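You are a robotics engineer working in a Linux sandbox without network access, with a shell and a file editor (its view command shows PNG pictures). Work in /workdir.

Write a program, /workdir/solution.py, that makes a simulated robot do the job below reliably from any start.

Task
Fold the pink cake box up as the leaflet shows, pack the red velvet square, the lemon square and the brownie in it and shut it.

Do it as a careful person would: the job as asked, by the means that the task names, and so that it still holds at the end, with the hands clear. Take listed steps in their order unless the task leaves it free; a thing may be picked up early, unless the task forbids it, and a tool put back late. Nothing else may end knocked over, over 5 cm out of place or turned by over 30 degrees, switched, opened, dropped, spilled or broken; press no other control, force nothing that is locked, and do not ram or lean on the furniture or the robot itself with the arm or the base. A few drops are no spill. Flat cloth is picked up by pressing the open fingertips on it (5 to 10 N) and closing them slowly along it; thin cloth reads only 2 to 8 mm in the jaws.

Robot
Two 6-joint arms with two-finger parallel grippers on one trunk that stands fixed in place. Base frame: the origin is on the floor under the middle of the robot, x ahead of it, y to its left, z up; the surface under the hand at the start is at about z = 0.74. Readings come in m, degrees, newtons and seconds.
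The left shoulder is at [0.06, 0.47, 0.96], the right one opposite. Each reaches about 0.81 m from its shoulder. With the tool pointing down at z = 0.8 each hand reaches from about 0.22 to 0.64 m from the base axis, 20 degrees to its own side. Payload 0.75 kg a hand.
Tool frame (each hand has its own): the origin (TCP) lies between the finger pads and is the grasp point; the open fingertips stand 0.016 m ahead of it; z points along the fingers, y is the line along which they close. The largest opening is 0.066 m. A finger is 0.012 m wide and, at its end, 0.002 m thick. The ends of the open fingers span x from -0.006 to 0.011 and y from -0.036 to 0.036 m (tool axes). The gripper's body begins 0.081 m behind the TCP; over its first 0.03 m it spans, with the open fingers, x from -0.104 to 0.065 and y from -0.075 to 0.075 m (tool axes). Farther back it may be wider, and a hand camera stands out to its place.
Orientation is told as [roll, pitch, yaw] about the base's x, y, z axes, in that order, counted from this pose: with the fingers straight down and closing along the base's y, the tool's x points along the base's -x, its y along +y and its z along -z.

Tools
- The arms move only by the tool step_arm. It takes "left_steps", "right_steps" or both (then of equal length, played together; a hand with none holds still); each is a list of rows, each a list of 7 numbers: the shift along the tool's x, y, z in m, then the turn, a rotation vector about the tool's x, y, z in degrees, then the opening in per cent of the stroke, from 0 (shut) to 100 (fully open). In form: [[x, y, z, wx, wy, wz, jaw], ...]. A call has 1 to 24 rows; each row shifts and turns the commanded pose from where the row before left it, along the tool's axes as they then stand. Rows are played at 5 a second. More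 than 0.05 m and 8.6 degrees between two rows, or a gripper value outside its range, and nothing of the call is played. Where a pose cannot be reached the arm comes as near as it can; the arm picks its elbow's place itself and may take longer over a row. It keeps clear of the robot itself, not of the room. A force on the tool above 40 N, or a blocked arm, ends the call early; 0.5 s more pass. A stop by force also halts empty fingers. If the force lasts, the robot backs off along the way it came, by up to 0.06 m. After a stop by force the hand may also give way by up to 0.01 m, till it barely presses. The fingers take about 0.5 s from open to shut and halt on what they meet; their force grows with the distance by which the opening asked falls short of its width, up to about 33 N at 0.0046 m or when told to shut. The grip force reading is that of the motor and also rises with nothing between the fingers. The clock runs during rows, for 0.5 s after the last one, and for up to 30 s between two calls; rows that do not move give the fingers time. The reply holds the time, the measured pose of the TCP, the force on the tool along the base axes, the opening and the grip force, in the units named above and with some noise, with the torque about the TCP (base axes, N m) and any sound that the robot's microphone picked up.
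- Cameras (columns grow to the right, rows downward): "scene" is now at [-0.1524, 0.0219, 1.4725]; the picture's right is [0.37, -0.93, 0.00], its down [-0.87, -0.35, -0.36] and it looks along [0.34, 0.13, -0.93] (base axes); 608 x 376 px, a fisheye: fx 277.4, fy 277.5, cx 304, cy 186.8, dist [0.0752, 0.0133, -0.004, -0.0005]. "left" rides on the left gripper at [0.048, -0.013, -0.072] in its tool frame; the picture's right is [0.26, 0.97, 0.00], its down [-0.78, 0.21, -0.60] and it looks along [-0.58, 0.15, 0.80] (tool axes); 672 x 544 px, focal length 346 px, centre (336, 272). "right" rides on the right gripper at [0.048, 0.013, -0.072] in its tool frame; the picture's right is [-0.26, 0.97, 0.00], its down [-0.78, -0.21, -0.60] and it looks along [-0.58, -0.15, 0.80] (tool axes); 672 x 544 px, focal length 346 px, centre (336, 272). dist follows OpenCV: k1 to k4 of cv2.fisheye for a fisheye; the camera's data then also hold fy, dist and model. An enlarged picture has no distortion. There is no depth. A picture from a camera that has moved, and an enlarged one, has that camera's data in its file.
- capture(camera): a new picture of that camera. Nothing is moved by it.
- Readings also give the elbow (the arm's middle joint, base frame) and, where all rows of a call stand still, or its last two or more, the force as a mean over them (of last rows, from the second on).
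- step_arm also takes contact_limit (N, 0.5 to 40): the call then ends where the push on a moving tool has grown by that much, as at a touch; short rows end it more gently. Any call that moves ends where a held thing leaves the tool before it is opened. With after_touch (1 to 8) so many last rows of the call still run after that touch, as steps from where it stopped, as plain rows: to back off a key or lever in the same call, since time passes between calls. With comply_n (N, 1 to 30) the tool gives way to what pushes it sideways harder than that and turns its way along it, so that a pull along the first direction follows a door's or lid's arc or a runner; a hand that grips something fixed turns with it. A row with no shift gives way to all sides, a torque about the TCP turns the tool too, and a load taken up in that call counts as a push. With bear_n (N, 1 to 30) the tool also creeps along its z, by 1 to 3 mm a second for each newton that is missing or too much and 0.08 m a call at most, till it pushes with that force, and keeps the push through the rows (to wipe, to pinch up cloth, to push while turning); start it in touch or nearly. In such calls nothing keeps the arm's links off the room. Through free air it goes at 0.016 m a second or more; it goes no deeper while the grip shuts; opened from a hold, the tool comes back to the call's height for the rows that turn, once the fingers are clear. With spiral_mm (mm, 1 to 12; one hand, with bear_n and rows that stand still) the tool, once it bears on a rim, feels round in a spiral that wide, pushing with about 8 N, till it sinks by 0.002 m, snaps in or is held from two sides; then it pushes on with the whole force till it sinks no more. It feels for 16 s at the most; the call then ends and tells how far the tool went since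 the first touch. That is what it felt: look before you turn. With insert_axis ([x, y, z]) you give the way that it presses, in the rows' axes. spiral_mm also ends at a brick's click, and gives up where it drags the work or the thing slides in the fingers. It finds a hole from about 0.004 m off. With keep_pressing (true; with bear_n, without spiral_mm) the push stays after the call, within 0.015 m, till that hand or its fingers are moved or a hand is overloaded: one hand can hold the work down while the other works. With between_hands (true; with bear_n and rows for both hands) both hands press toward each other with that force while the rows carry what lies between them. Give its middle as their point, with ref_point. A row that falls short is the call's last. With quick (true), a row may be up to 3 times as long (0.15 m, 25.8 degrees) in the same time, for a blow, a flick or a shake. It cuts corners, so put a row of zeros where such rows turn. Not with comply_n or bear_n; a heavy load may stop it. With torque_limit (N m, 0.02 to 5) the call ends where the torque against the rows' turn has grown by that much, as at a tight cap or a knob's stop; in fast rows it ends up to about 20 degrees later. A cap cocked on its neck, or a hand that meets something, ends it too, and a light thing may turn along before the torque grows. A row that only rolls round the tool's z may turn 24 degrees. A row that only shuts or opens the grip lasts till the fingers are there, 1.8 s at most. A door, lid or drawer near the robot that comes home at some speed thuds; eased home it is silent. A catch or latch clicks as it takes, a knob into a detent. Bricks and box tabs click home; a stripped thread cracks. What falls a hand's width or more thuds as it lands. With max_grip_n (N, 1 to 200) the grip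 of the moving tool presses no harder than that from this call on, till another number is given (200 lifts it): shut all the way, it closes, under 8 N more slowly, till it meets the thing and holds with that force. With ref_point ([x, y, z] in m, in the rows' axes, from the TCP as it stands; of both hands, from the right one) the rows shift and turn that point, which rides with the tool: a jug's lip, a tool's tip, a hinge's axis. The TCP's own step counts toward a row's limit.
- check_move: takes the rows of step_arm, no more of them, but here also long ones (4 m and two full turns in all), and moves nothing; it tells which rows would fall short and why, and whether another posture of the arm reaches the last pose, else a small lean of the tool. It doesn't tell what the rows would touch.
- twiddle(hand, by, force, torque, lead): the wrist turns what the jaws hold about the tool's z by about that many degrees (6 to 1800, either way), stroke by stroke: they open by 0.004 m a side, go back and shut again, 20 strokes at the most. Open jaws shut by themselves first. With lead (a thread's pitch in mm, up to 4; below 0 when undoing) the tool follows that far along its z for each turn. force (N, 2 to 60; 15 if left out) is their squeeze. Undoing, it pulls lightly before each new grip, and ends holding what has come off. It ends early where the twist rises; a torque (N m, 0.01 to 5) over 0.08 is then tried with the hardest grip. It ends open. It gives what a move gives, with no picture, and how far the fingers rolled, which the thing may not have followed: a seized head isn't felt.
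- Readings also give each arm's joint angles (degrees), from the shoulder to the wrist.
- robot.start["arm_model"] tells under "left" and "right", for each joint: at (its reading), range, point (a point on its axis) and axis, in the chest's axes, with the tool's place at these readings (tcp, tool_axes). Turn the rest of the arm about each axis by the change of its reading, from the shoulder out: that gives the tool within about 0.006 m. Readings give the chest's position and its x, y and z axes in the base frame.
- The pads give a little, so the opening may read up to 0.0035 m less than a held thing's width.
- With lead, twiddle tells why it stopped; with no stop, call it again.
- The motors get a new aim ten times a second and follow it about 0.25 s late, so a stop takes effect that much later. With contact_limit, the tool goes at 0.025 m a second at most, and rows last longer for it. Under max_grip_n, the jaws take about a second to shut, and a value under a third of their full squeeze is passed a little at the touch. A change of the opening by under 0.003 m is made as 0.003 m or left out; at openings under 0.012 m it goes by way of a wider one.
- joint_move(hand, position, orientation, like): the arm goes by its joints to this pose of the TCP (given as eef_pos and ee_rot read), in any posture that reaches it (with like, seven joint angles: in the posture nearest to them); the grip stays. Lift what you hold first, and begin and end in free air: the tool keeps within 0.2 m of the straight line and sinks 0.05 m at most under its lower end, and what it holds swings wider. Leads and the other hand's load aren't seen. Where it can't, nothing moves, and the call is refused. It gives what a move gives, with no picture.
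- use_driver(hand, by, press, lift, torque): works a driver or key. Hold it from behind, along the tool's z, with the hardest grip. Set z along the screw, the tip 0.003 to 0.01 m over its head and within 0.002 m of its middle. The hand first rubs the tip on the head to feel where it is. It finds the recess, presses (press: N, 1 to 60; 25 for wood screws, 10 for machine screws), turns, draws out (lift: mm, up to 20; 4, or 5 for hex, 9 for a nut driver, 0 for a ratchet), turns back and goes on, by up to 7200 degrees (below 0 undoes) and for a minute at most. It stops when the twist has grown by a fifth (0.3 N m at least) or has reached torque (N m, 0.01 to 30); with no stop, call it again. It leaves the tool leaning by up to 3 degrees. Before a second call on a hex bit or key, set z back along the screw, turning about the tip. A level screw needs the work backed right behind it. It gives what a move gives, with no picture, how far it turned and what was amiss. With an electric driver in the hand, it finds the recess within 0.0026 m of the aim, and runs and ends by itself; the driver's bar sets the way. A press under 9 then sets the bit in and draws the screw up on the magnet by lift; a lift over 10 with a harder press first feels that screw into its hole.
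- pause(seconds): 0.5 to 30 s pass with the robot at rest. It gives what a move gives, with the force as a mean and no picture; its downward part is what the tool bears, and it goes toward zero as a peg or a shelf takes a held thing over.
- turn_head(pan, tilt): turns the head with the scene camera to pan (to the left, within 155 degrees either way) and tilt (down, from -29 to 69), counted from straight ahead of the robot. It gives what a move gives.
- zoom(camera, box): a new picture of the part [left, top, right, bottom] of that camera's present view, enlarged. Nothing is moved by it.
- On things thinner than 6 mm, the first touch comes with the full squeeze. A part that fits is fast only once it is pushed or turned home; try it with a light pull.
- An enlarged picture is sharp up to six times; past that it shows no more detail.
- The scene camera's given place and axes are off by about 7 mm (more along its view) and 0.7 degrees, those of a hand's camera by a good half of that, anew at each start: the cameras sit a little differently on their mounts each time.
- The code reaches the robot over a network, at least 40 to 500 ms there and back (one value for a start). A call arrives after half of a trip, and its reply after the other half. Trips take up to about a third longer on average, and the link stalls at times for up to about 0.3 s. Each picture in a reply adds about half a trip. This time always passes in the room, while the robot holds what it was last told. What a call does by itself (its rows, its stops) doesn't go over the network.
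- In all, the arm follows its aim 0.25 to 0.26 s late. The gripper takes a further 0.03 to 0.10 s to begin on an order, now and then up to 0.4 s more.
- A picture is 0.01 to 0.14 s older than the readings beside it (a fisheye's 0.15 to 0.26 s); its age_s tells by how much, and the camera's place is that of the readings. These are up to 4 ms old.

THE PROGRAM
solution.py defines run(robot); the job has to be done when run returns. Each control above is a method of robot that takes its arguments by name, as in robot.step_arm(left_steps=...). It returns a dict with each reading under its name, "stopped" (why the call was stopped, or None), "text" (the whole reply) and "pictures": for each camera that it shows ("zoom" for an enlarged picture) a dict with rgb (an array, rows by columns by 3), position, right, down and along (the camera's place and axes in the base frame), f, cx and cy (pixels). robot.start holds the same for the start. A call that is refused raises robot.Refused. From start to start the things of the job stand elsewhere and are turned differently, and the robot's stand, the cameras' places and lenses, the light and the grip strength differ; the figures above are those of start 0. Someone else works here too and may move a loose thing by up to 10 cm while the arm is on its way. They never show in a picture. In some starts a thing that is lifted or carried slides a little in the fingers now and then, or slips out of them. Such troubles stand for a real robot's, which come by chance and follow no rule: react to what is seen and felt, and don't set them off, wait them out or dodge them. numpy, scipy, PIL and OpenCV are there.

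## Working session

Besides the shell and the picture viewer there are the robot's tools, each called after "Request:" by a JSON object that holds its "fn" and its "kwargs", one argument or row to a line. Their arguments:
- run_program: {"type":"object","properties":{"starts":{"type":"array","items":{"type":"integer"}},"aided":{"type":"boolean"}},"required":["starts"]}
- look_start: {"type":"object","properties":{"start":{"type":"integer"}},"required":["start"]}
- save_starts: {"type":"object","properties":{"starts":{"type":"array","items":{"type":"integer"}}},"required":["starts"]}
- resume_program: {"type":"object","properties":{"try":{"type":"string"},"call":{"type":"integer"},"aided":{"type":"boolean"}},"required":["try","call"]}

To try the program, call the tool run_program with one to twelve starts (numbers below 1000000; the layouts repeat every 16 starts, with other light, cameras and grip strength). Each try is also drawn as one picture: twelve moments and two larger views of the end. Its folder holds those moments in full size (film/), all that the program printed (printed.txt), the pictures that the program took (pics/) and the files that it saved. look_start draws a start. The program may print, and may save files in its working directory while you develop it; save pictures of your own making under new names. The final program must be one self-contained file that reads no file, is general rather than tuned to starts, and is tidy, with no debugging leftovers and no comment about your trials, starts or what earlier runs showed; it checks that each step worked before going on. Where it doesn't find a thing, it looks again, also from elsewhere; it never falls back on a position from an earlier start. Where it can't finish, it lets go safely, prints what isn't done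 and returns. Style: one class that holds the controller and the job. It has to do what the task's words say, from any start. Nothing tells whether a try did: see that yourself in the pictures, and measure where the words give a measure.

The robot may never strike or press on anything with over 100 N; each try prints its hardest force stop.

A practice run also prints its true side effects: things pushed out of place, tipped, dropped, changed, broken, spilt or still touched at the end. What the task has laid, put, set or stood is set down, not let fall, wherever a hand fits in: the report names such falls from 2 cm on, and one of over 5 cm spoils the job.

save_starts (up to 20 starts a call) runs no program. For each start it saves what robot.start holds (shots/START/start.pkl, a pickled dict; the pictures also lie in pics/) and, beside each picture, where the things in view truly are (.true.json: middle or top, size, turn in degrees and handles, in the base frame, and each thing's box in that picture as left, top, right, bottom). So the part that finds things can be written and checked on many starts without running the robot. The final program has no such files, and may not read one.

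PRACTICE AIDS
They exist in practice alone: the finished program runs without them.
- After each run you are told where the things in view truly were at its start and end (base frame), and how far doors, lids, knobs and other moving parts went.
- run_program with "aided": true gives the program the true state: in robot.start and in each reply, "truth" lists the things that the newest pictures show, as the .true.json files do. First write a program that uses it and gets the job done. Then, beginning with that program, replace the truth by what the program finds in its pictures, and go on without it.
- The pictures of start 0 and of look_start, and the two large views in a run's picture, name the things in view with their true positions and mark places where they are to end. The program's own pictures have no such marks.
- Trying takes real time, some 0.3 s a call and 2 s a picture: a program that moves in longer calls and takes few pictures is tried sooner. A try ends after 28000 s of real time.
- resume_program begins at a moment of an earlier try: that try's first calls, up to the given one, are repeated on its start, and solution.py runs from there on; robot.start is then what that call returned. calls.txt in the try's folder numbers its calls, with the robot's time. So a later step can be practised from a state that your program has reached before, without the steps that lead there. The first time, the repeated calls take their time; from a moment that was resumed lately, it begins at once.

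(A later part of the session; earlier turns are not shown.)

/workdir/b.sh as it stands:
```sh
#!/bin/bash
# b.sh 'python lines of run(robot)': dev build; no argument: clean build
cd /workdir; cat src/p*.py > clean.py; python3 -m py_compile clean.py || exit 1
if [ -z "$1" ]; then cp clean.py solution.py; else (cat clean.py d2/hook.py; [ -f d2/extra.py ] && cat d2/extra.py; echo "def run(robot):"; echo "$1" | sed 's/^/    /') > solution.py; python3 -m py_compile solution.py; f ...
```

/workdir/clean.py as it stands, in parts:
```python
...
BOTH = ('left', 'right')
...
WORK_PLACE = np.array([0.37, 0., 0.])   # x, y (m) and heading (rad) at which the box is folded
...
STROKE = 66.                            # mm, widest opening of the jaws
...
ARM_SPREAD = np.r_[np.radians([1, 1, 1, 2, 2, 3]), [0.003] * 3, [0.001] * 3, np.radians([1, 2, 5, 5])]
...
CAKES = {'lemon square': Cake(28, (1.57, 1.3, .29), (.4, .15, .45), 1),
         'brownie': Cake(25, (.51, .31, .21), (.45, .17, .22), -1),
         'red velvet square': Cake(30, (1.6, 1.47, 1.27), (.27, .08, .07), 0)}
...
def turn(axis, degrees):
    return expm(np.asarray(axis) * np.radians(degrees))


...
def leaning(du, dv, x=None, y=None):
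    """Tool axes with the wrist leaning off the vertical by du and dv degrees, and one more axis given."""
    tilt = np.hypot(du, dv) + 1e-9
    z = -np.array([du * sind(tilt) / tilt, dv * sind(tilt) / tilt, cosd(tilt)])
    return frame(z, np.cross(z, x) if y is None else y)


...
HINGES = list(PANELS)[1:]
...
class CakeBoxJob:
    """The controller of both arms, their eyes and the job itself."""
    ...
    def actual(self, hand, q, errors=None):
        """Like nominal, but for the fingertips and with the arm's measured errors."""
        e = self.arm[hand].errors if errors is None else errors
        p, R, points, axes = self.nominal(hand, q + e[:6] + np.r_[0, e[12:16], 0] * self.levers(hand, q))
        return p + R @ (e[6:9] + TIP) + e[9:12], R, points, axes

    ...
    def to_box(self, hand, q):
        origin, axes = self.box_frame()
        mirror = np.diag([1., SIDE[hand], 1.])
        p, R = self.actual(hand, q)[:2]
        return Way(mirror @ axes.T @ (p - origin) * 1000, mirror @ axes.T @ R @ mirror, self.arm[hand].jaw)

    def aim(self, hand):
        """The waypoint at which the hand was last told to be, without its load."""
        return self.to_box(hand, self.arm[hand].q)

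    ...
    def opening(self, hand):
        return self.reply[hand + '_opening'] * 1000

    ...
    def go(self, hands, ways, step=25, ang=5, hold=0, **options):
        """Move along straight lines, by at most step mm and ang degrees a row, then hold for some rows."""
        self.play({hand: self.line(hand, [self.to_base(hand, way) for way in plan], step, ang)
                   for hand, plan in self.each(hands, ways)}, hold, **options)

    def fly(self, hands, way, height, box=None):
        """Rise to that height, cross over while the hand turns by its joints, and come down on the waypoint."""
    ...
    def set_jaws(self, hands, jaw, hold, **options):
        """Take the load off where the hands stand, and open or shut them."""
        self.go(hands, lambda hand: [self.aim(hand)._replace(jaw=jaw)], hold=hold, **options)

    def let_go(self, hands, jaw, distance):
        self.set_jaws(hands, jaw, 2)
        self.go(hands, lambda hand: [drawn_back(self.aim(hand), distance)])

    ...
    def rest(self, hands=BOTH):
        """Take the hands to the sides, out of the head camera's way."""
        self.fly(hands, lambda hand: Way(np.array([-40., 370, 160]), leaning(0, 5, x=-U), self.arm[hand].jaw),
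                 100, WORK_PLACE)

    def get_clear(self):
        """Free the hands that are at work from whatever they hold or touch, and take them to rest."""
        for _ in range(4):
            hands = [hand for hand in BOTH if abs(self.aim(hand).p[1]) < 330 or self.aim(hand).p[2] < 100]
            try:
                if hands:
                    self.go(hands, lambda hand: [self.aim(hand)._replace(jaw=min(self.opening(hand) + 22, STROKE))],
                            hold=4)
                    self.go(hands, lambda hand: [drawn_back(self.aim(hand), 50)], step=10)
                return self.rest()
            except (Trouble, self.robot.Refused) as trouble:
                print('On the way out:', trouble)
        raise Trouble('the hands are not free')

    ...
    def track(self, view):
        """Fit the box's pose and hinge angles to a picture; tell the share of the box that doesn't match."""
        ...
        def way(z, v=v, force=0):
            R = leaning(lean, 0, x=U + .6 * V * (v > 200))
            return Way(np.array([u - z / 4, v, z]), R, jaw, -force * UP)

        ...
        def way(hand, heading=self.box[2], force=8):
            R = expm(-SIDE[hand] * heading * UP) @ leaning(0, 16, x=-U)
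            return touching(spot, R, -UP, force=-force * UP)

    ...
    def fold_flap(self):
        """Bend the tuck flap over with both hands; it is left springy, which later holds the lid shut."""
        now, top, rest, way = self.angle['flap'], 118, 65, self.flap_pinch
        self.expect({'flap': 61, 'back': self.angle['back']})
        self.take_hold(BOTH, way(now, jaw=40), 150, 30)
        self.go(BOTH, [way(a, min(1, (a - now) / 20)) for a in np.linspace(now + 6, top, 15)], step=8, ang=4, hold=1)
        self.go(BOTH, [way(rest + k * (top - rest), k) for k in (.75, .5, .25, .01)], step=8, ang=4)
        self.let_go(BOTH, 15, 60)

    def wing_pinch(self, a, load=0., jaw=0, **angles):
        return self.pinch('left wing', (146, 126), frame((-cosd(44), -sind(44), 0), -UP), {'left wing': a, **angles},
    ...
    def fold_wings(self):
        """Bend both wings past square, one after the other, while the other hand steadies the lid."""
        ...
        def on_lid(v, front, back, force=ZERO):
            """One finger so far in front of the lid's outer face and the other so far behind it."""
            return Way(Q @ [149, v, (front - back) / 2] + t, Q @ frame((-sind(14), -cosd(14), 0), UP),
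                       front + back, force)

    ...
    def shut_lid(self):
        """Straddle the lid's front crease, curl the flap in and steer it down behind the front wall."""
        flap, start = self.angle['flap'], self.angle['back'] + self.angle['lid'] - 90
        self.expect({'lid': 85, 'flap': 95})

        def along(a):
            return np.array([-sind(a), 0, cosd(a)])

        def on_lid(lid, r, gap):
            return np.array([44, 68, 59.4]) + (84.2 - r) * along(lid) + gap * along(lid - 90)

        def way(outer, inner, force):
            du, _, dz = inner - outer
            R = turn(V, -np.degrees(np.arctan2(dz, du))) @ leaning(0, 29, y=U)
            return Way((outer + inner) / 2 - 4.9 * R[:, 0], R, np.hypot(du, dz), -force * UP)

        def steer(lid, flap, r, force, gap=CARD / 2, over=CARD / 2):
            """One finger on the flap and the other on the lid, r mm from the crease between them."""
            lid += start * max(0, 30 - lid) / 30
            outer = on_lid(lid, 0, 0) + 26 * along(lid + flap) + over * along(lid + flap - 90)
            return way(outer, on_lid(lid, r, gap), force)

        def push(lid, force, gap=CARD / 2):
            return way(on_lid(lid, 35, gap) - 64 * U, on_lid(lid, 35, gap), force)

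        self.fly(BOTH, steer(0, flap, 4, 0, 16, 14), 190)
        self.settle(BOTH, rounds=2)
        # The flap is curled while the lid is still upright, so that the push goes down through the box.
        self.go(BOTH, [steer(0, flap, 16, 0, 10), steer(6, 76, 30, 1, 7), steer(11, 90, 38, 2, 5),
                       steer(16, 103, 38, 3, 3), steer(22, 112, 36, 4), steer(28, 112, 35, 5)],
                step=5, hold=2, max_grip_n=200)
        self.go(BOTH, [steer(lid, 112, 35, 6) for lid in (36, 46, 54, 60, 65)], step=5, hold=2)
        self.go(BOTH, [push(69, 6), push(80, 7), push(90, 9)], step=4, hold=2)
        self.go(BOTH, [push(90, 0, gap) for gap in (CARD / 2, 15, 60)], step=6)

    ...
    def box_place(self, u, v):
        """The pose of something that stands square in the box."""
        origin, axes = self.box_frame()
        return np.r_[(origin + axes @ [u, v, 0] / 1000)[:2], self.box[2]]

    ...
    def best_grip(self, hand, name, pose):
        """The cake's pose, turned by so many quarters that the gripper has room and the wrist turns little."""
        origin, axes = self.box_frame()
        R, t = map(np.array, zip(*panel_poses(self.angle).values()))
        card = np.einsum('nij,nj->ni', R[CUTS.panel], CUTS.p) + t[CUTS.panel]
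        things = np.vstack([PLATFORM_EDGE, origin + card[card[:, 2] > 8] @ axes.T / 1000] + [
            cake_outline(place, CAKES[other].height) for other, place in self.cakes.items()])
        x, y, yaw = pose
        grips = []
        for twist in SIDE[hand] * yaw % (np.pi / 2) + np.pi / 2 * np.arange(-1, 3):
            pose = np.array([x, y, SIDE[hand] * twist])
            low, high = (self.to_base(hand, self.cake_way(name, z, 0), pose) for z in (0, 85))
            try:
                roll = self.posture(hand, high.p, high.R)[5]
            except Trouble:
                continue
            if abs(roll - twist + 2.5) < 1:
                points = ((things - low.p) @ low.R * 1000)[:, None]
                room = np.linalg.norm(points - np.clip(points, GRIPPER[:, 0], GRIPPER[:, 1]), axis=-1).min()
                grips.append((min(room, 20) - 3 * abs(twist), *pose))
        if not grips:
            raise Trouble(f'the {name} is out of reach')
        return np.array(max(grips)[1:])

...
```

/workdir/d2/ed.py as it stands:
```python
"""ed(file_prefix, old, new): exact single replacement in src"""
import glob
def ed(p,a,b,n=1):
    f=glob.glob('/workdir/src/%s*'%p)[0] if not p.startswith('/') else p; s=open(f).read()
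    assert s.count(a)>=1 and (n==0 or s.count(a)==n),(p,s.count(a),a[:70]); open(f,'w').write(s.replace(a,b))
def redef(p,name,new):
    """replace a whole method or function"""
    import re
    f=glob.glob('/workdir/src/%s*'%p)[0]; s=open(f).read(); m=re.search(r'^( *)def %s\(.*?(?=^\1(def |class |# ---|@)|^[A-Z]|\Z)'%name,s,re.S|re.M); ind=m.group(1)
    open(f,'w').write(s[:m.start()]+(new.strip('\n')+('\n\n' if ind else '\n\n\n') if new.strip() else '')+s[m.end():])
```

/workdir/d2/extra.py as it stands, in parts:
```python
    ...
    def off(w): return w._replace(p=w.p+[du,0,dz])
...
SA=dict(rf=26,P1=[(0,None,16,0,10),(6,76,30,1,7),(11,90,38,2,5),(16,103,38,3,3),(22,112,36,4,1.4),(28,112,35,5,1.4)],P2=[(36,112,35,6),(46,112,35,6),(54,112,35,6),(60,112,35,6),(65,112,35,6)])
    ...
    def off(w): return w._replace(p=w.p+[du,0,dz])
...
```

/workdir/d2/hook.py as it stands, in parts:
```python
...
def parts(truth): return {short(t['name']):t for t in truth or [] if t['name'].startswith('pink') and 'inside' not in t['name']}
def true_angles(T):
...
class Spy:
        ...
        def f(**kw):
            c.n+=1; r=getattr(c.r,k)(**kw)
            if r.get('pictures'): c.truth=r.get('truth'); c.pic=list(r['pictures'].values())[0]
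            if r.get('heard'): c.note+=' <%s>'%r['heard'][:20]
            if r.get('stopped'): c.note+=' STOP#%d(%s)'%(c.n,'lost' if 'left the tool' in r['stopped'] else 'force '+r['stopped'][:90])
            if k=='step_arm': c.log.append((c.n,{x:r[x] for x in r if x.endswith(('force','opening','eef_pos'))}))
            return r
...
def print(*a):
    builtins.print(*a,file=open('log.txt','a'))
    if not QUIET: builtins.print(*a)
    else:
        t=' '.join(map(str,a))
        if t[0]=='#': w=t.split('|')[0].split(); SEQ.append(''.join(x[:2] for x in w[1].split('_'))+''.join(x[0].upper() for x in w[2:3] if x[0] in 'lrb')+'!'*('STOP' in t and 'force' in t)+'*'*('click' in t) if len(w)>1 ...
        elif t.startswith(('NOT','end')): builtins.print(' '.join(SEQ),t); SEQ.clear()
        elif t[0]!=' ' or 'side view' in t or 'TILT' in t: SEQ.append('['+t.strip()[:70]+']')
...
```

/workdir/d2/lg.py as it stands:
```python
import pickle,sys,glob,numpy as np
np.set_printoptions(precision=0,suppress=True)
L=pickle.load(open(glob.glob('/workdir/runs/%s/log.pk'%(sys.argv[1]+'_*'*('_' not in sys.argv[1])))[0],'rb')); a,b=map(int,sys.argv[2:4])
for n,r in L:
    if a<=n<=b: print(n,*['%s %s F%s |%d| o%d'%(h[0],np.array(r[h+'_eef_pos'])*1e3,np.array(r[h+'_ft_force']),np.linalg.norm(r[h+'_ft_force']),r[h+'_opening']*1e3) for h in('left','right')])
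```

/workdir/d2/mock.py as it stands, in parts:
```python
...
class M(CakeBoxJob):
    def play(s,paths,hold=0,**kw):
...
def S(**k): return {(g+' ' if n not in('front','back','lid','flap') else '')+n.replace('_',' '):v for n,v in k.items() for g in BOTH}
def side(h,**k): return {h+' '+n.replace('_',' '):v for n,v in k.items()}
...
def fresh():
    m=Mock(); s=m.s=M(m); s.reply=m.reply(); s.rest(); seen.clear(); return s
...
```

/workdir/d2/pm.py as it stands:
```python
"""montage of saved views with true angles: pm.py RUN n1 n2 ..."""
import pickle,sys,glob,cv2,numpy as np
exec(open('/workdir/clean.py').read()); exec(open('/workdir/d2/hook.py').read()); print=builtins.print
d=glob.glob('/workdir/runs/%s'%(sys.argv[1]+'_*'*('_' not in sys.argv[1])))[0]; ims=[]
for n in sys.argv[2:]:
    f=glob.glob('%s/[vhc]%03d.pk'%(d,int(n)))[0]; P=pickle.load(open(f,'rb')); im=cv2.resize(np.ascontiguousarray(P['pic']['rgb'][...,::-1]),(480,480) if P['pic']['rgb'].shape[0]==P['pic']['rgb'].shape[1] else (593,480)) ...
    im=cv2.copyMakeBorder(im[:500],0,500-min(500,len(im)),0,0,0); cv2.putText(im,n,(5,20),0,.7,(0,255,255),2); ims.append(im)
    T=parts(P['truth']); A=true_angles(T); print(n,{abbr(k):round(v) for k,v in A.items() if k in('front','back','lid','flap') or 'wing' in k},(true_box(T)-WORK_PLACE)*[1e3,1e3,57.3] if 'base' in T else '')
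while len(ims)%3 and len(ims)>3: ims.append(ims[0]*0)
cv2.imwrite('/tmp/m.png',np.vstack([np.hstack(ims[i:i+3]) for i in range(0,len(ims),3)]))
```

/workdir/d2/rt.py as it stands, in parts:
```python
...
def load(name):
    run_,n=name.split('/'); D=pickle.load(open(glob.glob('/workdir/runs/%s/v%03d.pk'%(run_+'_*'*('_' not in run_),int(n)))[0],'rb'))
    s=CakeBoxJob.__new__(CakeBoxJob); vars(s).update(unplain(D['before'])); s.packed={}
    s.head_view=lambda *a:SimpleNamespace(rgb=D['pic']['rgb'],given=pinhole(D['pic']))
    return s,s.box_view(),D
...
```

```bash
cd /workdir && python3 d2/lg.py 133_start43 149 162; sed -n 150,166p runs/133_start43/calls.txt | cut -c1-150; for s in 32 33 34; do a=$(grep -B1 " squeeze_front" runs/133_start$s/log.txt | head -1 | sed 's/#\([0-9]*\).*/\1/'); b=$(grep " squeeze_front" runs/133_start$s/log.txt | head -1 | sed 's/#\([0-9]*\).*/\1/'); echo $s; python3 d2/lg.py 133_start$s $((b-6)) $((b-2)); done; grep -h "force" runs/1[0-3]*_*/log.txt | grep STOP | cut -c1-100; python3 d2/pm.py 133_start43 149 162 163; ls runs/133_start43/film
```

```text
150 l [301.  88. 767.] F[ 2. -2.  5.] |5| o61 r [ 308. -104.  770.] F[1. 2. 5.] |5| o61
151 l [300.  89. 766.] F[ 6. -8. -6.] |11| o61 r [ 310. -103.  770.] F[ 4.  5. -4.] |7| o61
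152 l [298.  92. 765.] F[  8. -11.  -8.] |15| o61 r [ 310. -103.  770.] F[ 6.  6. -5.] |9| o61
153 l [300.  89. 767.] F[-2.  0. -9.] |9| o61 r [ 309. -104.  769.] F[ 6.  8. -6.] |11| o61
154 l [308.  88. 763.] F[-8.  9.  4.] |12| o61 r [ 318. -104.  762.] F[-9. -9.  5.] |13| o62
155 l [310.  91. 758.] F[-8.  7. 13.] |16| o61 r [ 320. -104.  761.] F[-7. -2. 13.] |14| o62
156 l [355.  93. 770.] F[ 13. -10.   0.] |16| o31 r [ 363. -101.  777.] F[13.  9. -5.] |16| o41
159 l [356.  93. 772.] F[ 0. -1. -1.] |1| o26 r [361. -99. 781.] F[-4. -4.  4.] |6| o62
160 l [378. 110. 809.] F[-3.  1. -8.] |8| o26 r [ 388. -117.  814.] F[-3. -1. -8.] |8| o63
161 l [332. 376. 916.] F[12. -5.  0.] |12| o26 r [ 329. -371.  918.] F[12.  4. -0.] |12| o63
150 238.8 s step_arm
151 240.0 s step_arm
152 241.0 s step_arm
153 242.0 s step_arm
154 244.6 s step_arm
155 246.5 s step_arm
156 251.1 s step_arm
157 251.9 s joint_move
158 252.7 s joint_move
159 254.5 s step_arm
160 256.2 s step_arm
161 260.5 s step_arm
162 260.6 s zoom
163 263.4 s zoom
164 266.0 s zoom
32
185 l [298.  88. 768.] F[ 5. -9. -8.] |12| o63 r [ 312. -102.  769.] F[ 8.  9. -7.] |13| o63
186 l [309.  85. 764.] F[-10.  10.   5.] |14| o63 r [ 314. -100.  762.] F[-14. -12.  12.] |21| o63
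187 l [310.  87. 761.] F[-8.  7. 14.] |17| o63 r [ 316. -101.  760.] F[-6. -3. 15.] |16| o62
188 l [351.  93. 759.] F[-17.  10.  13.] |23| o2 r [ 356. -104.  758.] F[-15.  -9.  15.] |23| o2
189 l [316.  90. 828.] F[ 10. -11.  -5.] |15| o50 r [ 322. -102.  829.] F[ 7.  7. -6.] |11| o49
33
165 l [299.  92. 769.] F[ 5. -9. -6.] |12| o62 r [299. -89. 770.] F[-1.  0. -6.] |5| o62
166 l [309.  92. 763.] F[-2.  0.  5.] |5| o62 r [305. -89. 763.] F[-9. -9.  5.] |14| o62
167 l [311.  96. 758.] F[-8.  6. 13.] |16| o62 r [307. -91. 760.] F[-2.  2. 15.] |15| o62
168 l [352.  98. 756.] F[-16.   8.  12.] |21| o2 r [347. -98. 756.] F[-14.  -8.  16.] |22| o2
169 l [317.  94. 829.] F[  8. -10.  -7.] |14| o48 r [313. -90. 829.] F[ 7.  6. -6.] |11| o50
34
126 l [341.  93. 772.] F[1. 0. 3.] |3| o17 r [ 348. -105.  768.] F[ 2. -0.  3.] |3| o16
129 l [351.  92. 768.] F[-7.  4. 14.] |16| o2 r [ 358. -106.  764.] F[-17. -12.  15.] |25| o2
130 l [313.  91. 831.] F[  8. -10.  -8.] |14| o50 r [ 324. -103.  830.] F[ 6.  8. -7.] |12| o49
#548 pack_cake b STOP#542(force stopped in row 2 (right hand): the force on the tool passed its limi
#558 pack_cake b STOP#552(force stopped in row 2 (right hand): the force on the tool passed its limi
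#129 prise_front STOP#123(force stopped in row 5 (left hand): the force on the tool passed its limit
#153 prise_front STOP#147(force stopped in row 3 (right hand): the force on the tool passed its limi
#176 squeeze_front STOP#170(force stopped in row 20 (left hand): the force on the tool passed its li
#151 squeeze_front STOP#145(force stopped in row 17 (right hand): the force on the tool passed its l
#122 prise_front STOP#116(force stopped in row 3 (right hand): the force on the tool passed its limi
#162 squeeze_front STOP#156(force stopped in row 20 (right hand): the force on the tool passed its l
149 {} [ 9. -2.  1.]
162 {'F': 54, 'B': -1} [ 52.  301.2  40.7]
163 {'F': 54, 'B': -1} [ 52.  301.2  40.7]
00_0s.png
01_11s.png
02_31s.png
03_54s.png
04_73s.png
05_89s.png
06_115s.png
07_139s.png
08_168s.png
09_200s.png
10_239s.png
11_266s.png
```

View /tmp/m.png

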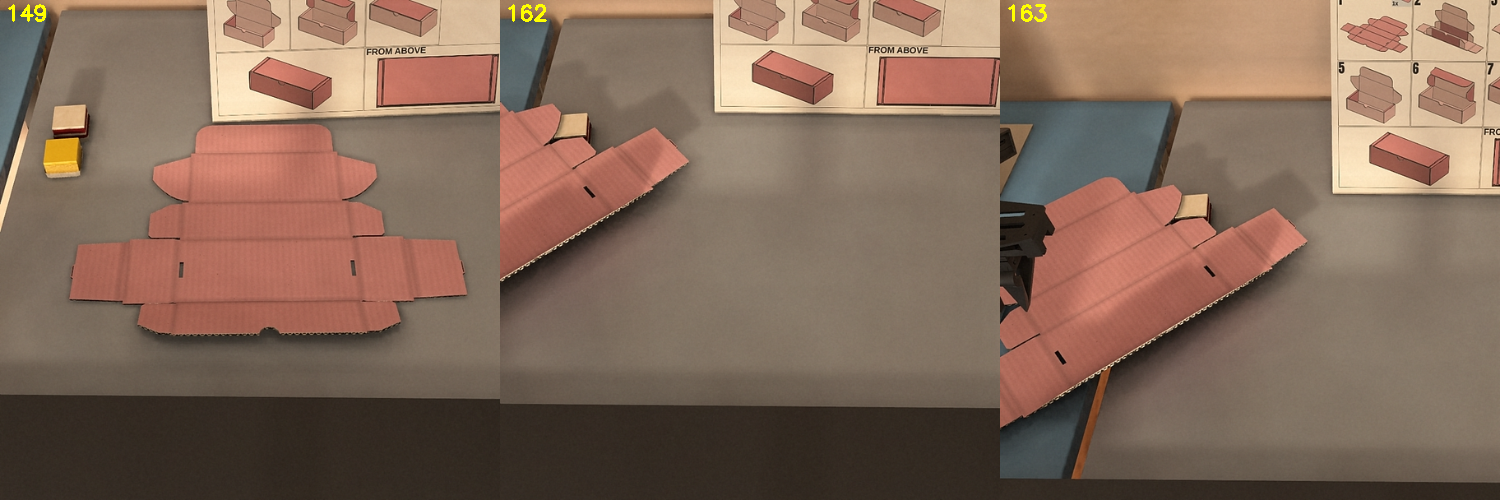

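```bash
cd /workdir
cat > d2/fuzz.py <<'E'
"""reach fuzz: python3 d2/fuzz.py N [names]"""
import sys,collections
src=open('/workdir/d2/mock.py').read().split("if __name__")[0]; exec(src)
M.play=lambda s,paths,hold=0,**kw:CakeBoxJob.play(s,paths,hold,**kw)
from multiprocessing import Pool
def rnd(r,**k): return {n:r.uniform(*v) for n,v in k.items()}
def wings(r,l,rr): return {'left wing':r.uniform(*l),'right wing':r.uniform(*rr)}
def FB(r): return rnd(r,front=(55,72),back=(66,84))
EARS=S(front_ear=75,back_ear=60); BXS=S(**UPS)
G={'slide_blank':lambda r:((),r.choice([{},FB(r)]),(70,25)),
'prise_front':lambda r:((),rnd(r,front=(0,15)),(15,5)),
'squeeze_front':lambda r:((),rnd(r,front=(15,55)),(15,5)),
'prise_wing':lambda r:((),dict(front=66,**wings(r,(0,0),(-3,11))),(13,4)),
'roll_back':lambda r:((),dict(front=66,**wings(r,(0,0),(11,20))),(13,4)),
'fold_ears':lambda r:((r.choice(BOTH),),FB(r),(20,6)),
'prise_side':lambda r:(('right',),dict(FB(r),**EARS),(20,6)),
'prise_side2':lambda r:(('left',),dict(FB(r),**dict(EARS,**side('right',**UPS))),(30,6)),
'lift_side':lambda r:(('right',),dict(FB(r),**EARS),(20,6)),
'lift_side2':lambda r:(('left',),dict(FB(r),**dict(EARS,**side('right',**UPS))),(30,6)),
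'roll_side':lambda r:(('right',),dict(FB(r),**dict(EARS,**side('right',outer=r.uniform(18,45),inner=12))),(20,6)),
'roll_side2':lambda r:(('left',),dict(FB(r),**dict(dict(EARS,**side('right',**UPS)),**side('left',outer=r.uniform(18,45),inner=12))),(30,6)),
'seat_tab':lambda r:((r.choice(BOTH),),dict(FB(r),**BXS),(30,6)),
'shift_box':lambda r:((),dict(FB(r),**BXS),(70,25)),
'stand_front':lambda r:((),dict(BXS,**rnd(r,front=(50,85),back=(66,84))),(12,4)),
'fold_flap':lambda r:((),dict(BXS,front=90,**rnd(r,back=(62,88),flap=(-3,45))),(12,4)),
'fold_wings':lambda r:((),dict(BXS,front=90,flap=62,**rnd(r,back=(62,88)),**wings(r,(-5,55),(-5,55))),(12,4)),
'square_wing':lambda r:((r.choice(BOTH),),dict(BXS,front=90,flap=55,**rnd(r,back=(62,90)),**wings(r,(45,100),(45,100))),(16,5)),
'stand_back':lambda r:((),dict(BXS,front=90,flap=55,**rnd(r,back=(62,90)),**wings(r,(92,105),(92,105))),(16,5)),
'stand_back2':lambda r:((),dict(BXS,front=90,flap=55,**rnd(r,back=(80,90),lid=(0,12)),**wings(r,(92,105),(92,105))),(50,10)),
'shut_lid':lambda r:((),dict(BXS,front=90,**rnd(r,back=(80,92),lid=(-3,15),flap=(40,70)),**wings(r,(92,105),(92,105))),(16,5)),
'reopen_lid':lambda r:((),dict(BXS,front=90,back=90,**rnd(r,lid=(15,60),flap=(30,70)),**wings(r,(92,105),(92,105))),(45,8)),
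'press_lid':lambda r:((),dict(BXS,front=90,back=90,lid=85,flap=90,**S(wing=95)),(45,8)),
'pack_cake':lambda r:((r.choice(list(CAKES)),),dict(BF,back=r.uniform(62,85)),(20,5)),
'park_cake':lambda r:((r.choice(list(CAKES)),),{},(50,20)),
'gather_cake':lambda r:((r.choice(['brownie','lemon square']),),BF,(20,5)),
'spread_cakes':lambda r:((),BF,(20,5))}
def one(job):
    key,seed=job; name=key.rstrip('2'); r=np.random.default_rng(seed); args,ang,(D,H)=G[key](r); args=tuple(map(str,args)); s=fresh()
    a=r.uniform(0,6.3); d=D*r.uniform(0,1)**.3; off=np.array([d*np.cos(a),d*np.sin(a),r.uniform(-H,H)]); s.box=WORK_PLACE+off*[.001,.001,np.pi/180]
    for h in BOTH: s.arm[h].errors=r.normal(size=len(ARM_SPREAD))*ARM_SPREAD*.5
    s.robot.held=46*(name in('prise_wing','prise_side','pack_cake','park_cake'))+55*(name=='prise_front'); s.angle.update(ang); s.locked={h for h in BOTH if s.angle[h+' outer']>80}
    s.cakes={n:s.box_place(5,58*c.slot) for n,c in CAKES.items()}; extra=''
    if name in('pack_cake','park_cake'):
        g=-1 if args[0]=='brownie' else 1; pose=np.array([r.uniform(.27,.62),g*r.uniform(.2,.40 if g<0 else .36),r.uniform(-.8,.8)]); s.cakes[args[0]]=pose; spot=np.array([r.uniform(.33,.63),g*r.uniform(.2,.38),g*.1])
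        if name=='park_cake': s.cakes={args[0]:pose}
        s.free_spot=lambda h,n:spot; extra=(pose.round(2),spot.round(2) if name=='park_cake' else '')
    try: getattr(s,name)(*args); s.angle.update(s.expected); s.rest()
    except Trouble as e:
        tb=traceback.extract_tb(e.__traceback__); return key,tuple(f.lineno for f in tb[1:3]),str(e)[:12],args,off.round(),{k:round(v) for k,v in ang.items() if k in('front','back','lid','flap') or 'wing' in k},extra
if __name__=='__main__':
    N=int(sys.argv[1]); keys=sys.argv[2:] or list(G); R=[x for x in Pool(os.cpu_count()).map(one,[(k,i) for k in keys for i in range(N)],4) if x]; C=collections.defaultdict(list)
    for x in R: C[x[:3]].append(x[3:])
    for k,v in C.items():
        print(k,len(v),'/',N)
        for x in v[:2 if len(keys)>3 else 6]: print('     ',*x)
E
nproc; time OMP_NUM_THREADS=1 OPENBLAS_NUM_THREADS=1 python3 d2/fuzz.py 30
```

```text
2
('slide_blank', (1055, 594), 'a path is ou') 2 / 30
      () [65.  7. 21.] {} 
      () [46. 40. 18.] {} 
('slide_blank', (1053, 607), 'a pose is ou') 1 / 30
      () [52. 32. 24.] {} 
('fold_wings', (1283, 594), 'a path is ou') 1 / 30
      () [ 9.  5. -1.] {'front': 90, 'flap': 62, 'back': 87, 'left wing': 26, 'right wing': 54} 
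('shut_lid', (1358, 607), 'a pose is ou') 10 / 30
      () [12. -7.  2.] {'front': 90, 'back': 88, 'lid': 2, 'flap': 41, 'left wing': 92, 'right wing': 103} 
      () [ -1. -10.  -4.] {'front': 90, 'back': 83, 'lid': 2, 'flap': 64, 'left wing': 93, 'right wing': 100} 
real	1m54.507s
user	3m44.748s
sys	0m0.451s
```

```bash
cd /workdir && cat > /tmp/t1.py <<'E'
import sys
exec(open('/workdir/d2/mock.py').read().split("if __name__")[0])
def play(s,paths,hold=0,**kw):
    for h,P in paths.items():
        if h=='left':
            Q=np.degrees([p[0] for p in P]); p,R,pts,_=s.actual(h,P[-1][0]); W=[np.linalg.norm(s.actual(h,x[0])[2][4]-s.actual(h,x[0])[2][1]) for x in P]
            print(sys._getframe(2).f_lineno,'min',Q.min(0).round(),'max',Q.max(0).round(),'reach %.3f'%max(W),s.to_box(h,P[-1][0]).p.round(),R[:,2].round(2))
    CakeBoxJob.play(s,paths,hold,**kw)
s=fresh(); print(np.degrees(s.arm['left'].limits.T).round()); M.play=play
s.angle.update(dict(BF,back=86,lid=0,flap=52,**S(wing=100))); s.locked=set(BOTH); s.shut_lid()
s=fresh(); s.angle.update(dict(BF,back=87,lid=0,flap=52,**S(wing=0))); s.locked=set(BOTH); s.fold_wings()
E
python3 /tmp/t1.py
```

```text
[[-175. -104.    2. -175.    0. -175.]
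 [ 175.   70.  178.  175.  126.  175.]]
1358 min [ 17.  -9.  21.   5.  65. -37.] max [ 31.  66. 123.  56. 112.  14.] reach 0.604 [ 55.  64. 156.] [-0.69 -0.48 -0.54]
1361 min [ 31.  34.  31.  38.  61. -65.] max [ 39.  64.  84.  54. 107. -39.] reach 0.597 [  5.  64. 112.] [-0.27 -0.48 -0.83]
1364 min [ 40.  23.  88.  19.  10. -69.] max [ 53.  32. 113.  37.  56. -60.] reach 0.474 [-18.  64.  78.] [ 0.29 -0.48 -0.82]
1365 min [ 48.  23. 105.  28.  16. -74.] max [ 52.  27. 111.  40.  33. -67.] reach 0.414 [-37.  64.  63.] [ 0.   -0.48 -0.87]
1366 min [ 48.  20. 104.  32.  30. -74.] max [ 48.  27. 106.  40.  38. -64.] reach 0.418 [-37.  64. 122.] [ 0.   -0.48 -0.87]
650 min [17. -7. 83.  0. 59. 14.] max [ 33.  11. 127.   6.  87.  33.] reach 0.492 [-40. 370. 160.] [-0.   -0.09 -1.  ]
945 min [  17.   -7.  106.    6.   50. -103.] max [ 25.  23. 127.  58.  59.  14.] reach 0.412 [ 51. 152. 131.] [-0.04 -0.69 -0.72]
946 min [  26.   24.  104.   59.   46. -105.] max [  28.   28.  105.   61.   49. -103.] reach 0.418 [ 49. 126. 103.] [-0.04 -0.69 -0.72]
639 min [  28.   28.  104.   61.   46. -105.] max [  28.   28.  104.   61.   46. -105.] reach 0.418 [ 49. 126. 103.] [-0.04 -0.69 -0.72]Traceback (most recent call last):
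  File "/tmp/t1.py", line 11, in <module>
    s=fresh(); s.angle.update(dict(BF,back=87,lid=0,flap=52,**S(wing=0))); s.locked=set(BOTH); s.fold_wings()
                                                                                               ~~~~~~~~~~~~^^
  File "/workdir/clean.py", line 1282, in fold_wings
    self.hold_wings(BOTH)
    ~~~~~~~~~~~~~~~^^^^^^
  File "/workdir/clean.py", line 1276, in hold_wings
    self.take_hold(hands, lambda hand: self.wing_pinch(self.angle[hand + ' wing'], jaw=40), 130, 25)
    ~~~~~~~~~~~~~~^^^^^^^^^^^^^^^^^^^^^^^^^^^^^^^^^^^^^^^^^^^^^^^^^^^^^^^^^^^^^^^^^^^^^^^^^^^^^^^^^^
  File "/workdir/clean.py", line 948, in take_hold
    self.set_jaws(hands, 0, 5, max_grip_n=grip)
    ~~~~~~~~~~~~~^^^^^^^^^^^^^^^^^^^^^^^^^^^^^^
  File "/workdir/clean.py", line 639, in set_jaws
    self.go(hands, lambda hand: [self.aim(hand)._replace(jaw=jaw)], hold=hold, **options)
    ~~~~~~~^^^^^^^^^^^^^^^^^^^^^^^^^^^^^^^^^^^^^^^^^^^^^^^^^^^^^^^^^^^^^^^^^^^^^^^^^^^^^^
  File "/workdir/clean.py", line 594, in go
    self.play({hand: self.line(hand, [self.to_base(hand, way) for way in plan], step, ang)
    ~~~~~~~~~^^^^^^^^^^^^^^^^^^^^^^^^^^^^^^^^^^^^^^^^^^^^^^^^^^^^^^^^^^^^^^^^^^^^^^^^^^^^^
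               for hand, plan in self.each(hands, ways)}, hold, **options)
               ^^^^^^^^^^^^^^^^^^^^^^^^^^^^^^^^^^^^^^^^^^^^^^^^^^^^^^^^^^^
  File "/tmp/t1.py", line 8, in play
    CakeBoxJob.play(s,paths,hold,**kw)
    ~~~~~~~~~~~~~~~^^^^^^^^^^^^^^^^^^^
  File "/workdir/clean.py", line 556, in play
    self.reply = self.robot.step_arm(**rows, **options)
                 ~~~~~~~~~~~~~~~~~~~^^^^^^^^^^^^^^^^^^^
  File "<string>", line 17, in reply
TypeError: unsupported operand type(s) for /: 'method' and 'int'
```

```bash
cd /workdir && python3 - <<'E'
exec(open('d2/ed.py').read())
ed('p4',"self.fly(BOTH, steer(0, flap, 4, 0, 16, 14), 190)","self.fly(BOTH, steer(0, flap, -8, 0, 18, 14), 190)")
ed('p4',"[steer(0, flap, 16, 0, 10), steer(6, 76, 30, 1, 7),","[steer(0, max(flap, 60), 15, 0, 10), steer(6, 76, 30, 1, 7),")
E
./b.sh; sed -i 's/^s=fresh(); s.angle.update(dict(BF,back=87/s=fresh(); s.robot.held=0; s.angle.update(dict(BF,back=87/' /tmp/t1.py; python3 /tmp/t1.py 2>&1 | tail -22 | cut -c1-150; OMP_NUM_THREADS=1 OPENBLAS_NUM_THREADS=1 python3 d2/fuzz.py 100 shut_lid fold_wings park_cake
```

```text
1364 min [ 40.  23.  88.  19.  10. -69.] max [ 53.  32. 113.  37.  56. -60.] reach 0.474 [-18.  64.  78.] [ 0.29 -0.48 -0.82]
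1365 min [ 48.  23. 105.  28.  16. -74.] max [ 52.  27. 111.  40.  33. -67.] reach 0.414 [-37.  64.  63.] [ 0.   -0.48 -0.87]
1366 min [ 48.  20. 104.  32.  30. -74.] max [ 48.  27. 106.  40.  38. -64.] reach 0.418 [-37.  64. 122.] [ 0.   -0.48 -0.87]
650 min [17. -7. 83.  0. 59. 14.] max [ 33.  11. 127.   6.  87.  33.] reach 0.492 [-40. 370. 160.] [-0.   -0.09 -1.  ]
945 min [  17.   -7.  106.    6.   50. -103.] max [ 25.  23. 127.  58.  59.  14.] reach 0.412 [ 51. 152. 131.] [-0.04 -0.69 -0.72]
946 min [  26.   24.  104.   59.   46. -105.] max [  28.   28.  105.   61.   49. -103.] reach 0.418 [ 49. 126. 103.] [-0.04 -0.69 -0.72]
639 min [  28.   28.  104.   61.   46. -105.] max [  28.   28.  104.   61.   46. -105.] reach 0.418 [ 49. 126. 103.] [-0.04 -0.69 -0.72]
Traceback (most recent call last):
  File "/tmp/t1.py", line 11, in <module>
    s=fresh(); s.robot.held=0; s.angle.update(dict(BF,back=87,lid=0,flap=52,**S(wing=0))); s.locked=set(BOTH); s.fold_wings()
                                                                                                               ~~~~~~~~~~~~^^
  File "/workdir/clean.py", line 1283, in fold_wings
    self.go(BOTH, lambda hand: [way(a, 1) for a in np.linspace(self.angle[hand + ' wing'], rest, 5)[1:]],
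    ~~~~~~~^^^^^^^^^^^^^^^^^^^^^^^^^^^^^^^^^^^^^^^^^^^^^^^^^^^^^^^^^^^^^^^^^^^^^^^^^^^^^^^^^^^^^^^^^^^^^^
  File "/workdir/clean.py", line 594, in go
    self.play({hand: self.line(hand, [self.to_base(hand, way) for way in plan], step, ang)
                     ~~~~~~~~~^^^^^^^^^^^^^^^^^^^^^^^^^^^^^^^^^^^^^^^^^^^^^^^^^^^^^^^^^^^^
  File "/workdir/clean.py", line 582, in line
    raise Trouble('a path is out of reach')
Trouble: a path is out of reach
('shut_lid', (1358, 607), 'a pose is ou') 7 / 100
      () [7. 3. 5.] {'front': 90, 'back': 83, 'lid': 5, 'flap': 44, 'left wing': 99, 'right wing': 97} 
      () [15. -1.  3.] {'front': 90, 'back': 84, 'lid': 1, 'flap': 43, 'left wing': 100, 'right wing': 98} 
      () [ 6. 15.  3.] {'front': 90, 'back': 82, 'lid': -3, 'flap': 46, 'left wing': 97, 'right wing': 92} 
      () [ 8. -8. -4.] {'front': 90, 'back': 83, 'lid': 5, 'flap': 43, 'left wing': 100, 'right wing': 102} 
      () [-15.  -5.   5.] {'front': 90, 'back': 84, 'lid': -3, 'flap': 42, 'left wing': 105, 'right wing': 103} 
      () [ 2. 14.  3.] {'front': 90, 'back': 89, 'lid': -3, 'flap': 41, 'left wing': 100, 'right wing': 100} 
('shut_lid', (1361, 594), 'a path is ou') 2 / 100
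      () [ 6. -7. -2.] {'front': 90, 'back': 81, 'lid': 2, 'flap': 52, 'left wing': 105, 'right wing': 94} 
      () [  0. -16.   4.] {'front': 90, 'back': 83, 'lid': 0, 'flap': 60, 'left wing': 101, 'right wing': 104} 
('fold_wings', (1283, 594), 'a path is ou') 5 / 100
      () [ 9.  5. -1.] {'front': 90, 'flap': 62, 'back': 87, 'left wing': 26, 'right wing': 54} 
      () [-11.   2.  -4.] {'front': 90, 'flap': 62, 'back': 85, 'left wing': -1, 'right wing': 35} 
      () [-5. 10. -3.] {'front': 90, 'flap': 62, 'back': 87, 'left wing': 26, 'right wing': -1} 
      () [-7. -7.  3.] {'front': 90, 'flap': 62, 'back': 86, 'left wing': 37, 'right wing': -1} 
      () [-10.   4.  -4.] {'front': 90, 'flap': 62, 'back': 88, 'left wing': 28, 'right wing': 23} 
('park_cake', (1564, 1523), 'a pose is ou') 2 / 100
      ('red velvet square',) [-37. -19. -20.] {} (array([ 0.42,  0.23, -0.57]), array([0.41, 0.37, 0.1 ]))
      ('brownie',) [25. 36.  7.] {} (array([ 0.61, -0.36,  0.15]), array([ 0.33, -0.3 , -0.1 ]))
```

```bash
cd /workdir && sed -n '1523p;1564p' clean.py; cat > /tmp/t2.py <<'E'
import sys
exec(open('/workdir/d2/mock.py').read().split("if __name__")[0])
M.play=CakeBoxJob.play
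inv=CakeBoxJob.inverse
def inverse(s,h,p,R,q):
    q2,m=inv(s,h,p,R,q)
    if sys._getframe(1).f_code.co_name=='line' and m>.001: P=s.actual(h,q2)[2]; print(h,np.degrees(q2).round(),'miss %.1f reach %.3f'%(m*1e3,np.linalg.norm(P[4]-P[1])),s.to_box(h,q2).p.round())
    return q2,m
M.inverse=inverse
def t(name,off,*args,**ang):
    s=fresh(); s.robot.held=0; s.angle.update(dict(BF,**{k.replace('_',' '):v for k,v in ang.items()})); s.locked=set(BOTH); s.box=WORK_PLACE+np.array(off)*[.001,.001,np.pi/180]; print(name)
    try: getattr(s,name)(*args)
    except Trouble as e: print(e)
t('fold_wings',(0,0,0),back=87,left_wing=0,right_wing=0)
t('shut_lid',(6,-7,-2),back=81,lid=2,flap=52)
t('shut_lid',(0,-16,4),back=83,lid=0,flap=60)
E
python3 /tmp/t2.py; grep -n "lem\|park" runs/133_start32/log.txt | head; python3 d2/lg.py 133_start32 52 65
```

```text
        self.fly(hand, self.cake_way(name, floor + 28, jaw), 110, pose)
        pose = self.pick_cake(hand, name)
fold_wings
left [ 46.  17. 121. -57.   2.  61.] miss 5.9 reach 0.350 [ 32. 124. 102.]
a path is out of reach
shut_lid
left [ 32.  68.  17.  51. 110. -37.] miss 20.2 reach 0.605 [ 56.  63. 172.]
a path is out of reach
shut_lid
2:park_cake: a path is out of reach
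3:#65 park_cake l |  | 27,-12,11 
4:     lem 115,257,-36 (?)
5:#88 park_cake b |  | 27,-12,11 
7:#108 park_cake r |  | 27,-12,11 
9:park_cake: a path is out of reach
10:#120 park_cake l |  | 27,-12,11 
11:     lem 115,257,-36 (?)
12:#150 park_cake l |  | 27,-12,11 
13:     lem 186,195,-5 (183,193,-6)
55 l [424. 286. 878.] F[-12.   8.   2.] |13| o60 r [ 332. -374.  918.] F[ 4.  2. -5.] |6| o66
56 l [451. 258. 800.] F[ 4. -1.  6.] |7| o60 r [ 332. -374.  918.] F[ 3.  1. -4.] |5| o66
57 l [451. 259. 798.] F[ 2. -2.  6.] |6| o60 r [ 332. -374.  919.] F[ 4.  2. -4.] |6| o66
58 l [450. 260. 798.] F[-10.   4.   2.] |11| o60 r [ 332. -374.  919.] F[ 3.  2. -4.] |5| o66
59 l [452. 261. 798.] F[-11.   6.   2.] |12| o60 r [ 333. -374.  919.] F[ 4.  2. -4.] |5| o66
61 l [452. 261. 798.] F[-12.   6.   2.] |13| o66 r [ 333. -374.  919.] F[ 4.  1. -4.] |5| o66
62 l [445. 267. 846.] F[11. -6. -7.] |14| o66 r [ 333. -374.  919.] F[ 4.  2. -4.] |5| o66
63 l [360. 344. 905.] F[12. -6. -3.] |14| o66 r [ 333. -374.  920.] F[ 5.  2. -3.] |5| o66
64 l [333. 371. 916.] F[12. -5. -2.] |13| o66 r [ 333. -374.  920.] F[ 3.  0. -3.] |4| o66
```

```bash
cd /workdir && python3 - <<'E'
exec(open('d2/ed.py').read())
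ed('p4',"flap, start = self.angle['flap'], self.angle['back'] + self.angle['lid'] - 90","start = self.angle['back'] + self.angle['lid'] - 90")
ed('p4',"""        def way(outer, inner, force):
            du, _, dz = inner - outer
            R = turn(V, -np.degrees(np.arctan2(dz, du))) @ leaning(0, 29, y=U)""","""        def way(outer, inner, force, lean=29):
            du, _, dz = inner - outer
            R = turn(V, -np.degrees(np.arctan2(dz, du))) @ leaning(0, lean, y=U)""")
ed('p4',"""            lid += start * max(0, 30 - lid) / 30
            outer""","""            lean = 29 if force else 38
            lid += start * max(0, 30 - lid) / 30
            outer""")
ed('p4',"return way(outer, on_lid(lid, r, gap), force)","return way(outer, on_lid(lid, r, gap), force, lean)")
ed('p4',"steer(0, flap, -8, 0, 18, 14)","steer(0, 56, -4, 0, 18, 15)")
ed('p4',"steer(0, max(flap, 60), 15, 0, 10)","steer(0, 58, 15, 0, 10)")
ed('p5',"if abs(roll - twist + 2.5) < 1:","if -2.85 < roll < twist - 1.5:")
ed('p2',"""                    self.go(hands, lambda hand: [self.aim(hand)._replace(jaw=min(self.opening(hand) + 22, STROKE))],
                            hold=4)
""","""                    self.set_jaws(hands, 53 if len(self.locked) == 2 else STROKE, 6)
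""")
ed('p4',"""for k in (.75, .5, .25, .01)], step=8, ang=4)
        self.let_go(BOTH, 15, 60)

    def wing_pinch""","""for k in (.75, .5, .25, .01)], step=8, ang=4)
        self.let_go(BOTH, 28, 60)

    def wing_pinch""")
E
./b.sh; OMP_NUM_THREADS=1 OPENBLAS_NUM_THREADS=1 python3 d2/fuzz.py 120 shut_lid park_cake pack_cake; python3 d2/mock.py shut_lid fold_flap; cat d2/rt.py; grep -h -B1 " shut_lid" runs/133*/log.txt | grep "stand_back"
```

```text
('shut_lid', (1361, 594), 'a path is ou') 2 / 120
      () [15. -1.  3.] {'front': 90, 'back': 84, 'lid': 1, 'flap': 43, 'left wing': 100, 'right wing': 98} 
      () [13.  0. -3.] {'front': 90, 'back': 81, 'lid': 0, 'flap': 44, 'left wing': 100, 'right wing': 98} 
('shut_lid', (1358, 607), 'a pose is ou') 2 / 120
      () [ 6. 15.  3.] {'front': 90, 'back': 82, 'lid': -3, 'flap': 46, 'left wing': 97, 'right wing': 92} 
      () [12.  9.  5.] {'front': 90, 'back': 82, 'lid': 0, 'flap': 55, 'left wing': 101, 'right wing': 102} 
   shut_lid:1364 L j4 10, R j4 10
   shut_lid:1365 L flap 2, R flap 2
   shut_lid:1366 L flap 2, R flap 2
rows 227
"""re-run the tracker on saved views: rt.py [-s] RUN/N ..."""
import sys,pickle,glob
sys.path.insert(0,'/workdir/d2')
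G={}; exec(open('/workdir/clean.py').read()+open('/workdir/d2/hook.py').read(),G); globals().update(G)
def load(name):
    run_,n=name.split('/'); D=pickle.load(open(glob.glob('/workdir/runs/%s/v%03d.pk'%(run_+'_*'*('_' not in run_),int(n)))[0],'rb'))
    s=CakeBoxJob.__new__(CakeBoxJob); vars(s).update(unplain(D['before'])); s.packed={}
    s.head_view=lambda *a:SimpleNamespace(rgb=D['pic']['rgb'],given=pinhole(D['pic']))
    return s,s.box_view(),D
def overlay(s,view,x):
    im=view.rgb.copy(); o,R=s.box_frame(x[:3]); cam=s.head_camera(view); P=panel_poses(dict(zip(HINGES,x[3:])))
    for n,p in PANELS.items():
        X=np.c_[p.shape,np.full(len(p.shape),CARD)]@P[n][0].T+P[n][1]; cv2.polylines(im,[np.int32(project(cam,o+X@R.T/1000)*8)],True,(0,0,255),1,cv2.LINE_AA,3)
    return im
if __name__=='__main__':
    ims=[]
    for name in [a for a in sys.argv[1:] if a[0]!='-']:
        s,view,D=load(name); t=time.time(); x,m=s.track(view); T=parts(D['truth']); TA=true_angles(T); A=dict(zip(HINGES,x[3:]))
        print(name,D['tag'],'m%.0f'%(m*1e3),'%.1fs'%(time.time()-t),(x[:3]-true_box(T))*[1e3,1e3,57.3] if 'base' in T else '',*['%s%d(%s)'%(abbr(n),round(A[n]),round(TA[n]) if n in TA else '?') for n in HINGES if abs(A[n]-TA.get(n,0))>4])
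        ims.append(overlay(s,view,x))
        if '-r' in sys.argv:
            n=len(view.pink); dr=np.hstack([s.draw_box(c,x[:3],A,(n,n)) for c in [s.head_camera(view)]]); ims[-1]=np.uint8(np.clip(np.dstack([view.pink,dr,1-view.weight]),0,1)*255)
    if '-s' in sys.argv: cv2.imwrite('/tmp/rt.png',np.hstack([cv2.resize(i,(640,640)) for i in ims[:3]])[...,::-1])
    if '-r' in sys.argv: cv2.imwrite('/tmp/rt.png',cv2.resize(np.vstack(ims),None,fx=1.3,fy=1.3)[...,::-1])
#620 stand_back | B95? | 1,-6,1 ERR[ 2.1 -0.1  0.2] 
#647 stand_back | B89? lid12? fl29? Lw97 | -5,1,-1 ERR[2.7 0.  0.2] 
#604 stand_back | B95? | 5,9,-1 ERR[2.2 0.  0.1] 
#578 stand_back | B94? | 2,-1,-3 ERR[ 2.4  0.3 -0.5] 
#630 stand_back | B94? | 3,5,-1 
#554 stand_back | B93? | 2,-4,1 
#572 stand_back | B93? | -1,-2,3 
#579 stand_back | B94? | 3,5,1 
#605 stand_back | B91? lid7? fl57? Lw93 Rw92 | 10,1,-1 
#549 stand_back | B95? | 5,2,0 ERR[ 2.3 -1.  -0.9] 
#597 stand_back | B95? | 12,-4,1 
#578 stand_back | B91? | 2,-1,1 
```

```bash
cd /workdir && cat > /tmp/t3.py <<'E'
import sys,re; sys.argv=sys.argv[:1]
exec(open('/workdir/d2/rt.py').read().split("if __name__")[0]); import builtins; print=builtins.print
for f in sorted(glob.glob('/workdir/runs/13[3]_*/log.txt')+glob.glob('/workdir/runs/118_*/log.txt')):
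    for l in open(f):
        m=re.match(r'#(\d+) fold_flap',l)
        if m:
            out=[]
            for ex in({}, {'lid':0},{'lid':25,'flap':48}):
                s,view,D=load(f.split('/')[3]+'/'+m[1]); s.expected.update(ex); x,mis=s.track(view); A=dict(zip(HINGES,x[3:])); out.append('B%d l%d f%d m%.0f'%(A['back'],A['lid'],A['flap'],mis*1e3))
            TA=true_angles(parts(D['truth'])); print(f.split('/')[3],'before B%d'%s.angle['back'],' | '.join(out),'true',TA.get('back'),TA.get('lid'),TA.get('flap'))
E
python3 /tmp/t3.py
```

```text
118_start17 before B68 B69 l0 f63 m0 | B72 l-5 f66 m0 | B70 l-2 f65 m1 true None None None
118_start20 before B66 B66 l0 f66 m0 | B68 l-3 f68 m0 | B68 l-2 f67 m0 true None None None
118_start22 before B66 B66 l0 f66 m0 | B68 l-3 f68 m0 | B67 l-3 f68 m0 true None None None
118_start24 before B67 B68 l0 f65 m0 | B69 l-3 f66 m0 | B69 l-2 f66 m0 true None None None
118_start25 before B68 B67 l0 f66 m0 | B71 l-6 f68 m0 | B69 l-3 f67 m0 true None None None
118_start26 before B66 B66 l0 f62 m1 | B68 l-4 f64 m1 | B68 l-3 f64 m1 true None None None
118_start29 before B67 B68 l0 f65 m0 | B70 l-4 f67 m0 | B70 l-3 f66 m0 true None None None
118_start31 before B67 B68 l0 f65 m1 | B70 l-3 f66 m1 | B70 l-2 f66 m1 true None None None
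133_start32 before B66 B67 l0 f65 m1 | B68 l-3 f67 m1 | B68 l-3 f67 m1 true None None None
133_start33 before B67 B66 l0 f67 m0 | B69 l-6 f70 m0 | B69 l-4 f69 m0 true None None None
133_start34 before B69 B70 l0 f63 m1 | B72 l-4 f65 m0 | B71 l-2 f64 m0 true None None None
133_start35 before B67 B68 l0 f65 m0 | B69 l-1 f66 m0 | B68 l0 f65 m0 true None None None
133_start36 before B67 B86 l0 f52 m11 | B83 l4 f49 m8 | B73 l20 f45 m0 true 67.52927132131983 27.03840808177965 None
133_start37 before B68 B68 l0 f63 m0 | B69 l-1 f65 m0 | B69 l-1 f64 m0 true None None None
133_start38 before B68 B68 l0 f64 m1 | B71 l-5 f66 m1 | B70 l-2 f64 m1 true None None None
133_start39 before B67 B67 l0 f66 m0 | B70 l-5 f68 m0 | B69 l-3 f68 m0 true None None None
133_start40 before B67 B67 l0 f65 m1 | B71 l-5 f68 m0 | B70 l-3 f67 m1 true None None None
133_start41 before B67 B67 l0 f63 m0 | B69 l-5 f68 m0 | B69 l-4 f67 m0 true None None None
133_start42 before B67 B68 l0 f64 m0 | B70 l-3 f66 m0 | B69 l-1 f65 m0 true None None None
```

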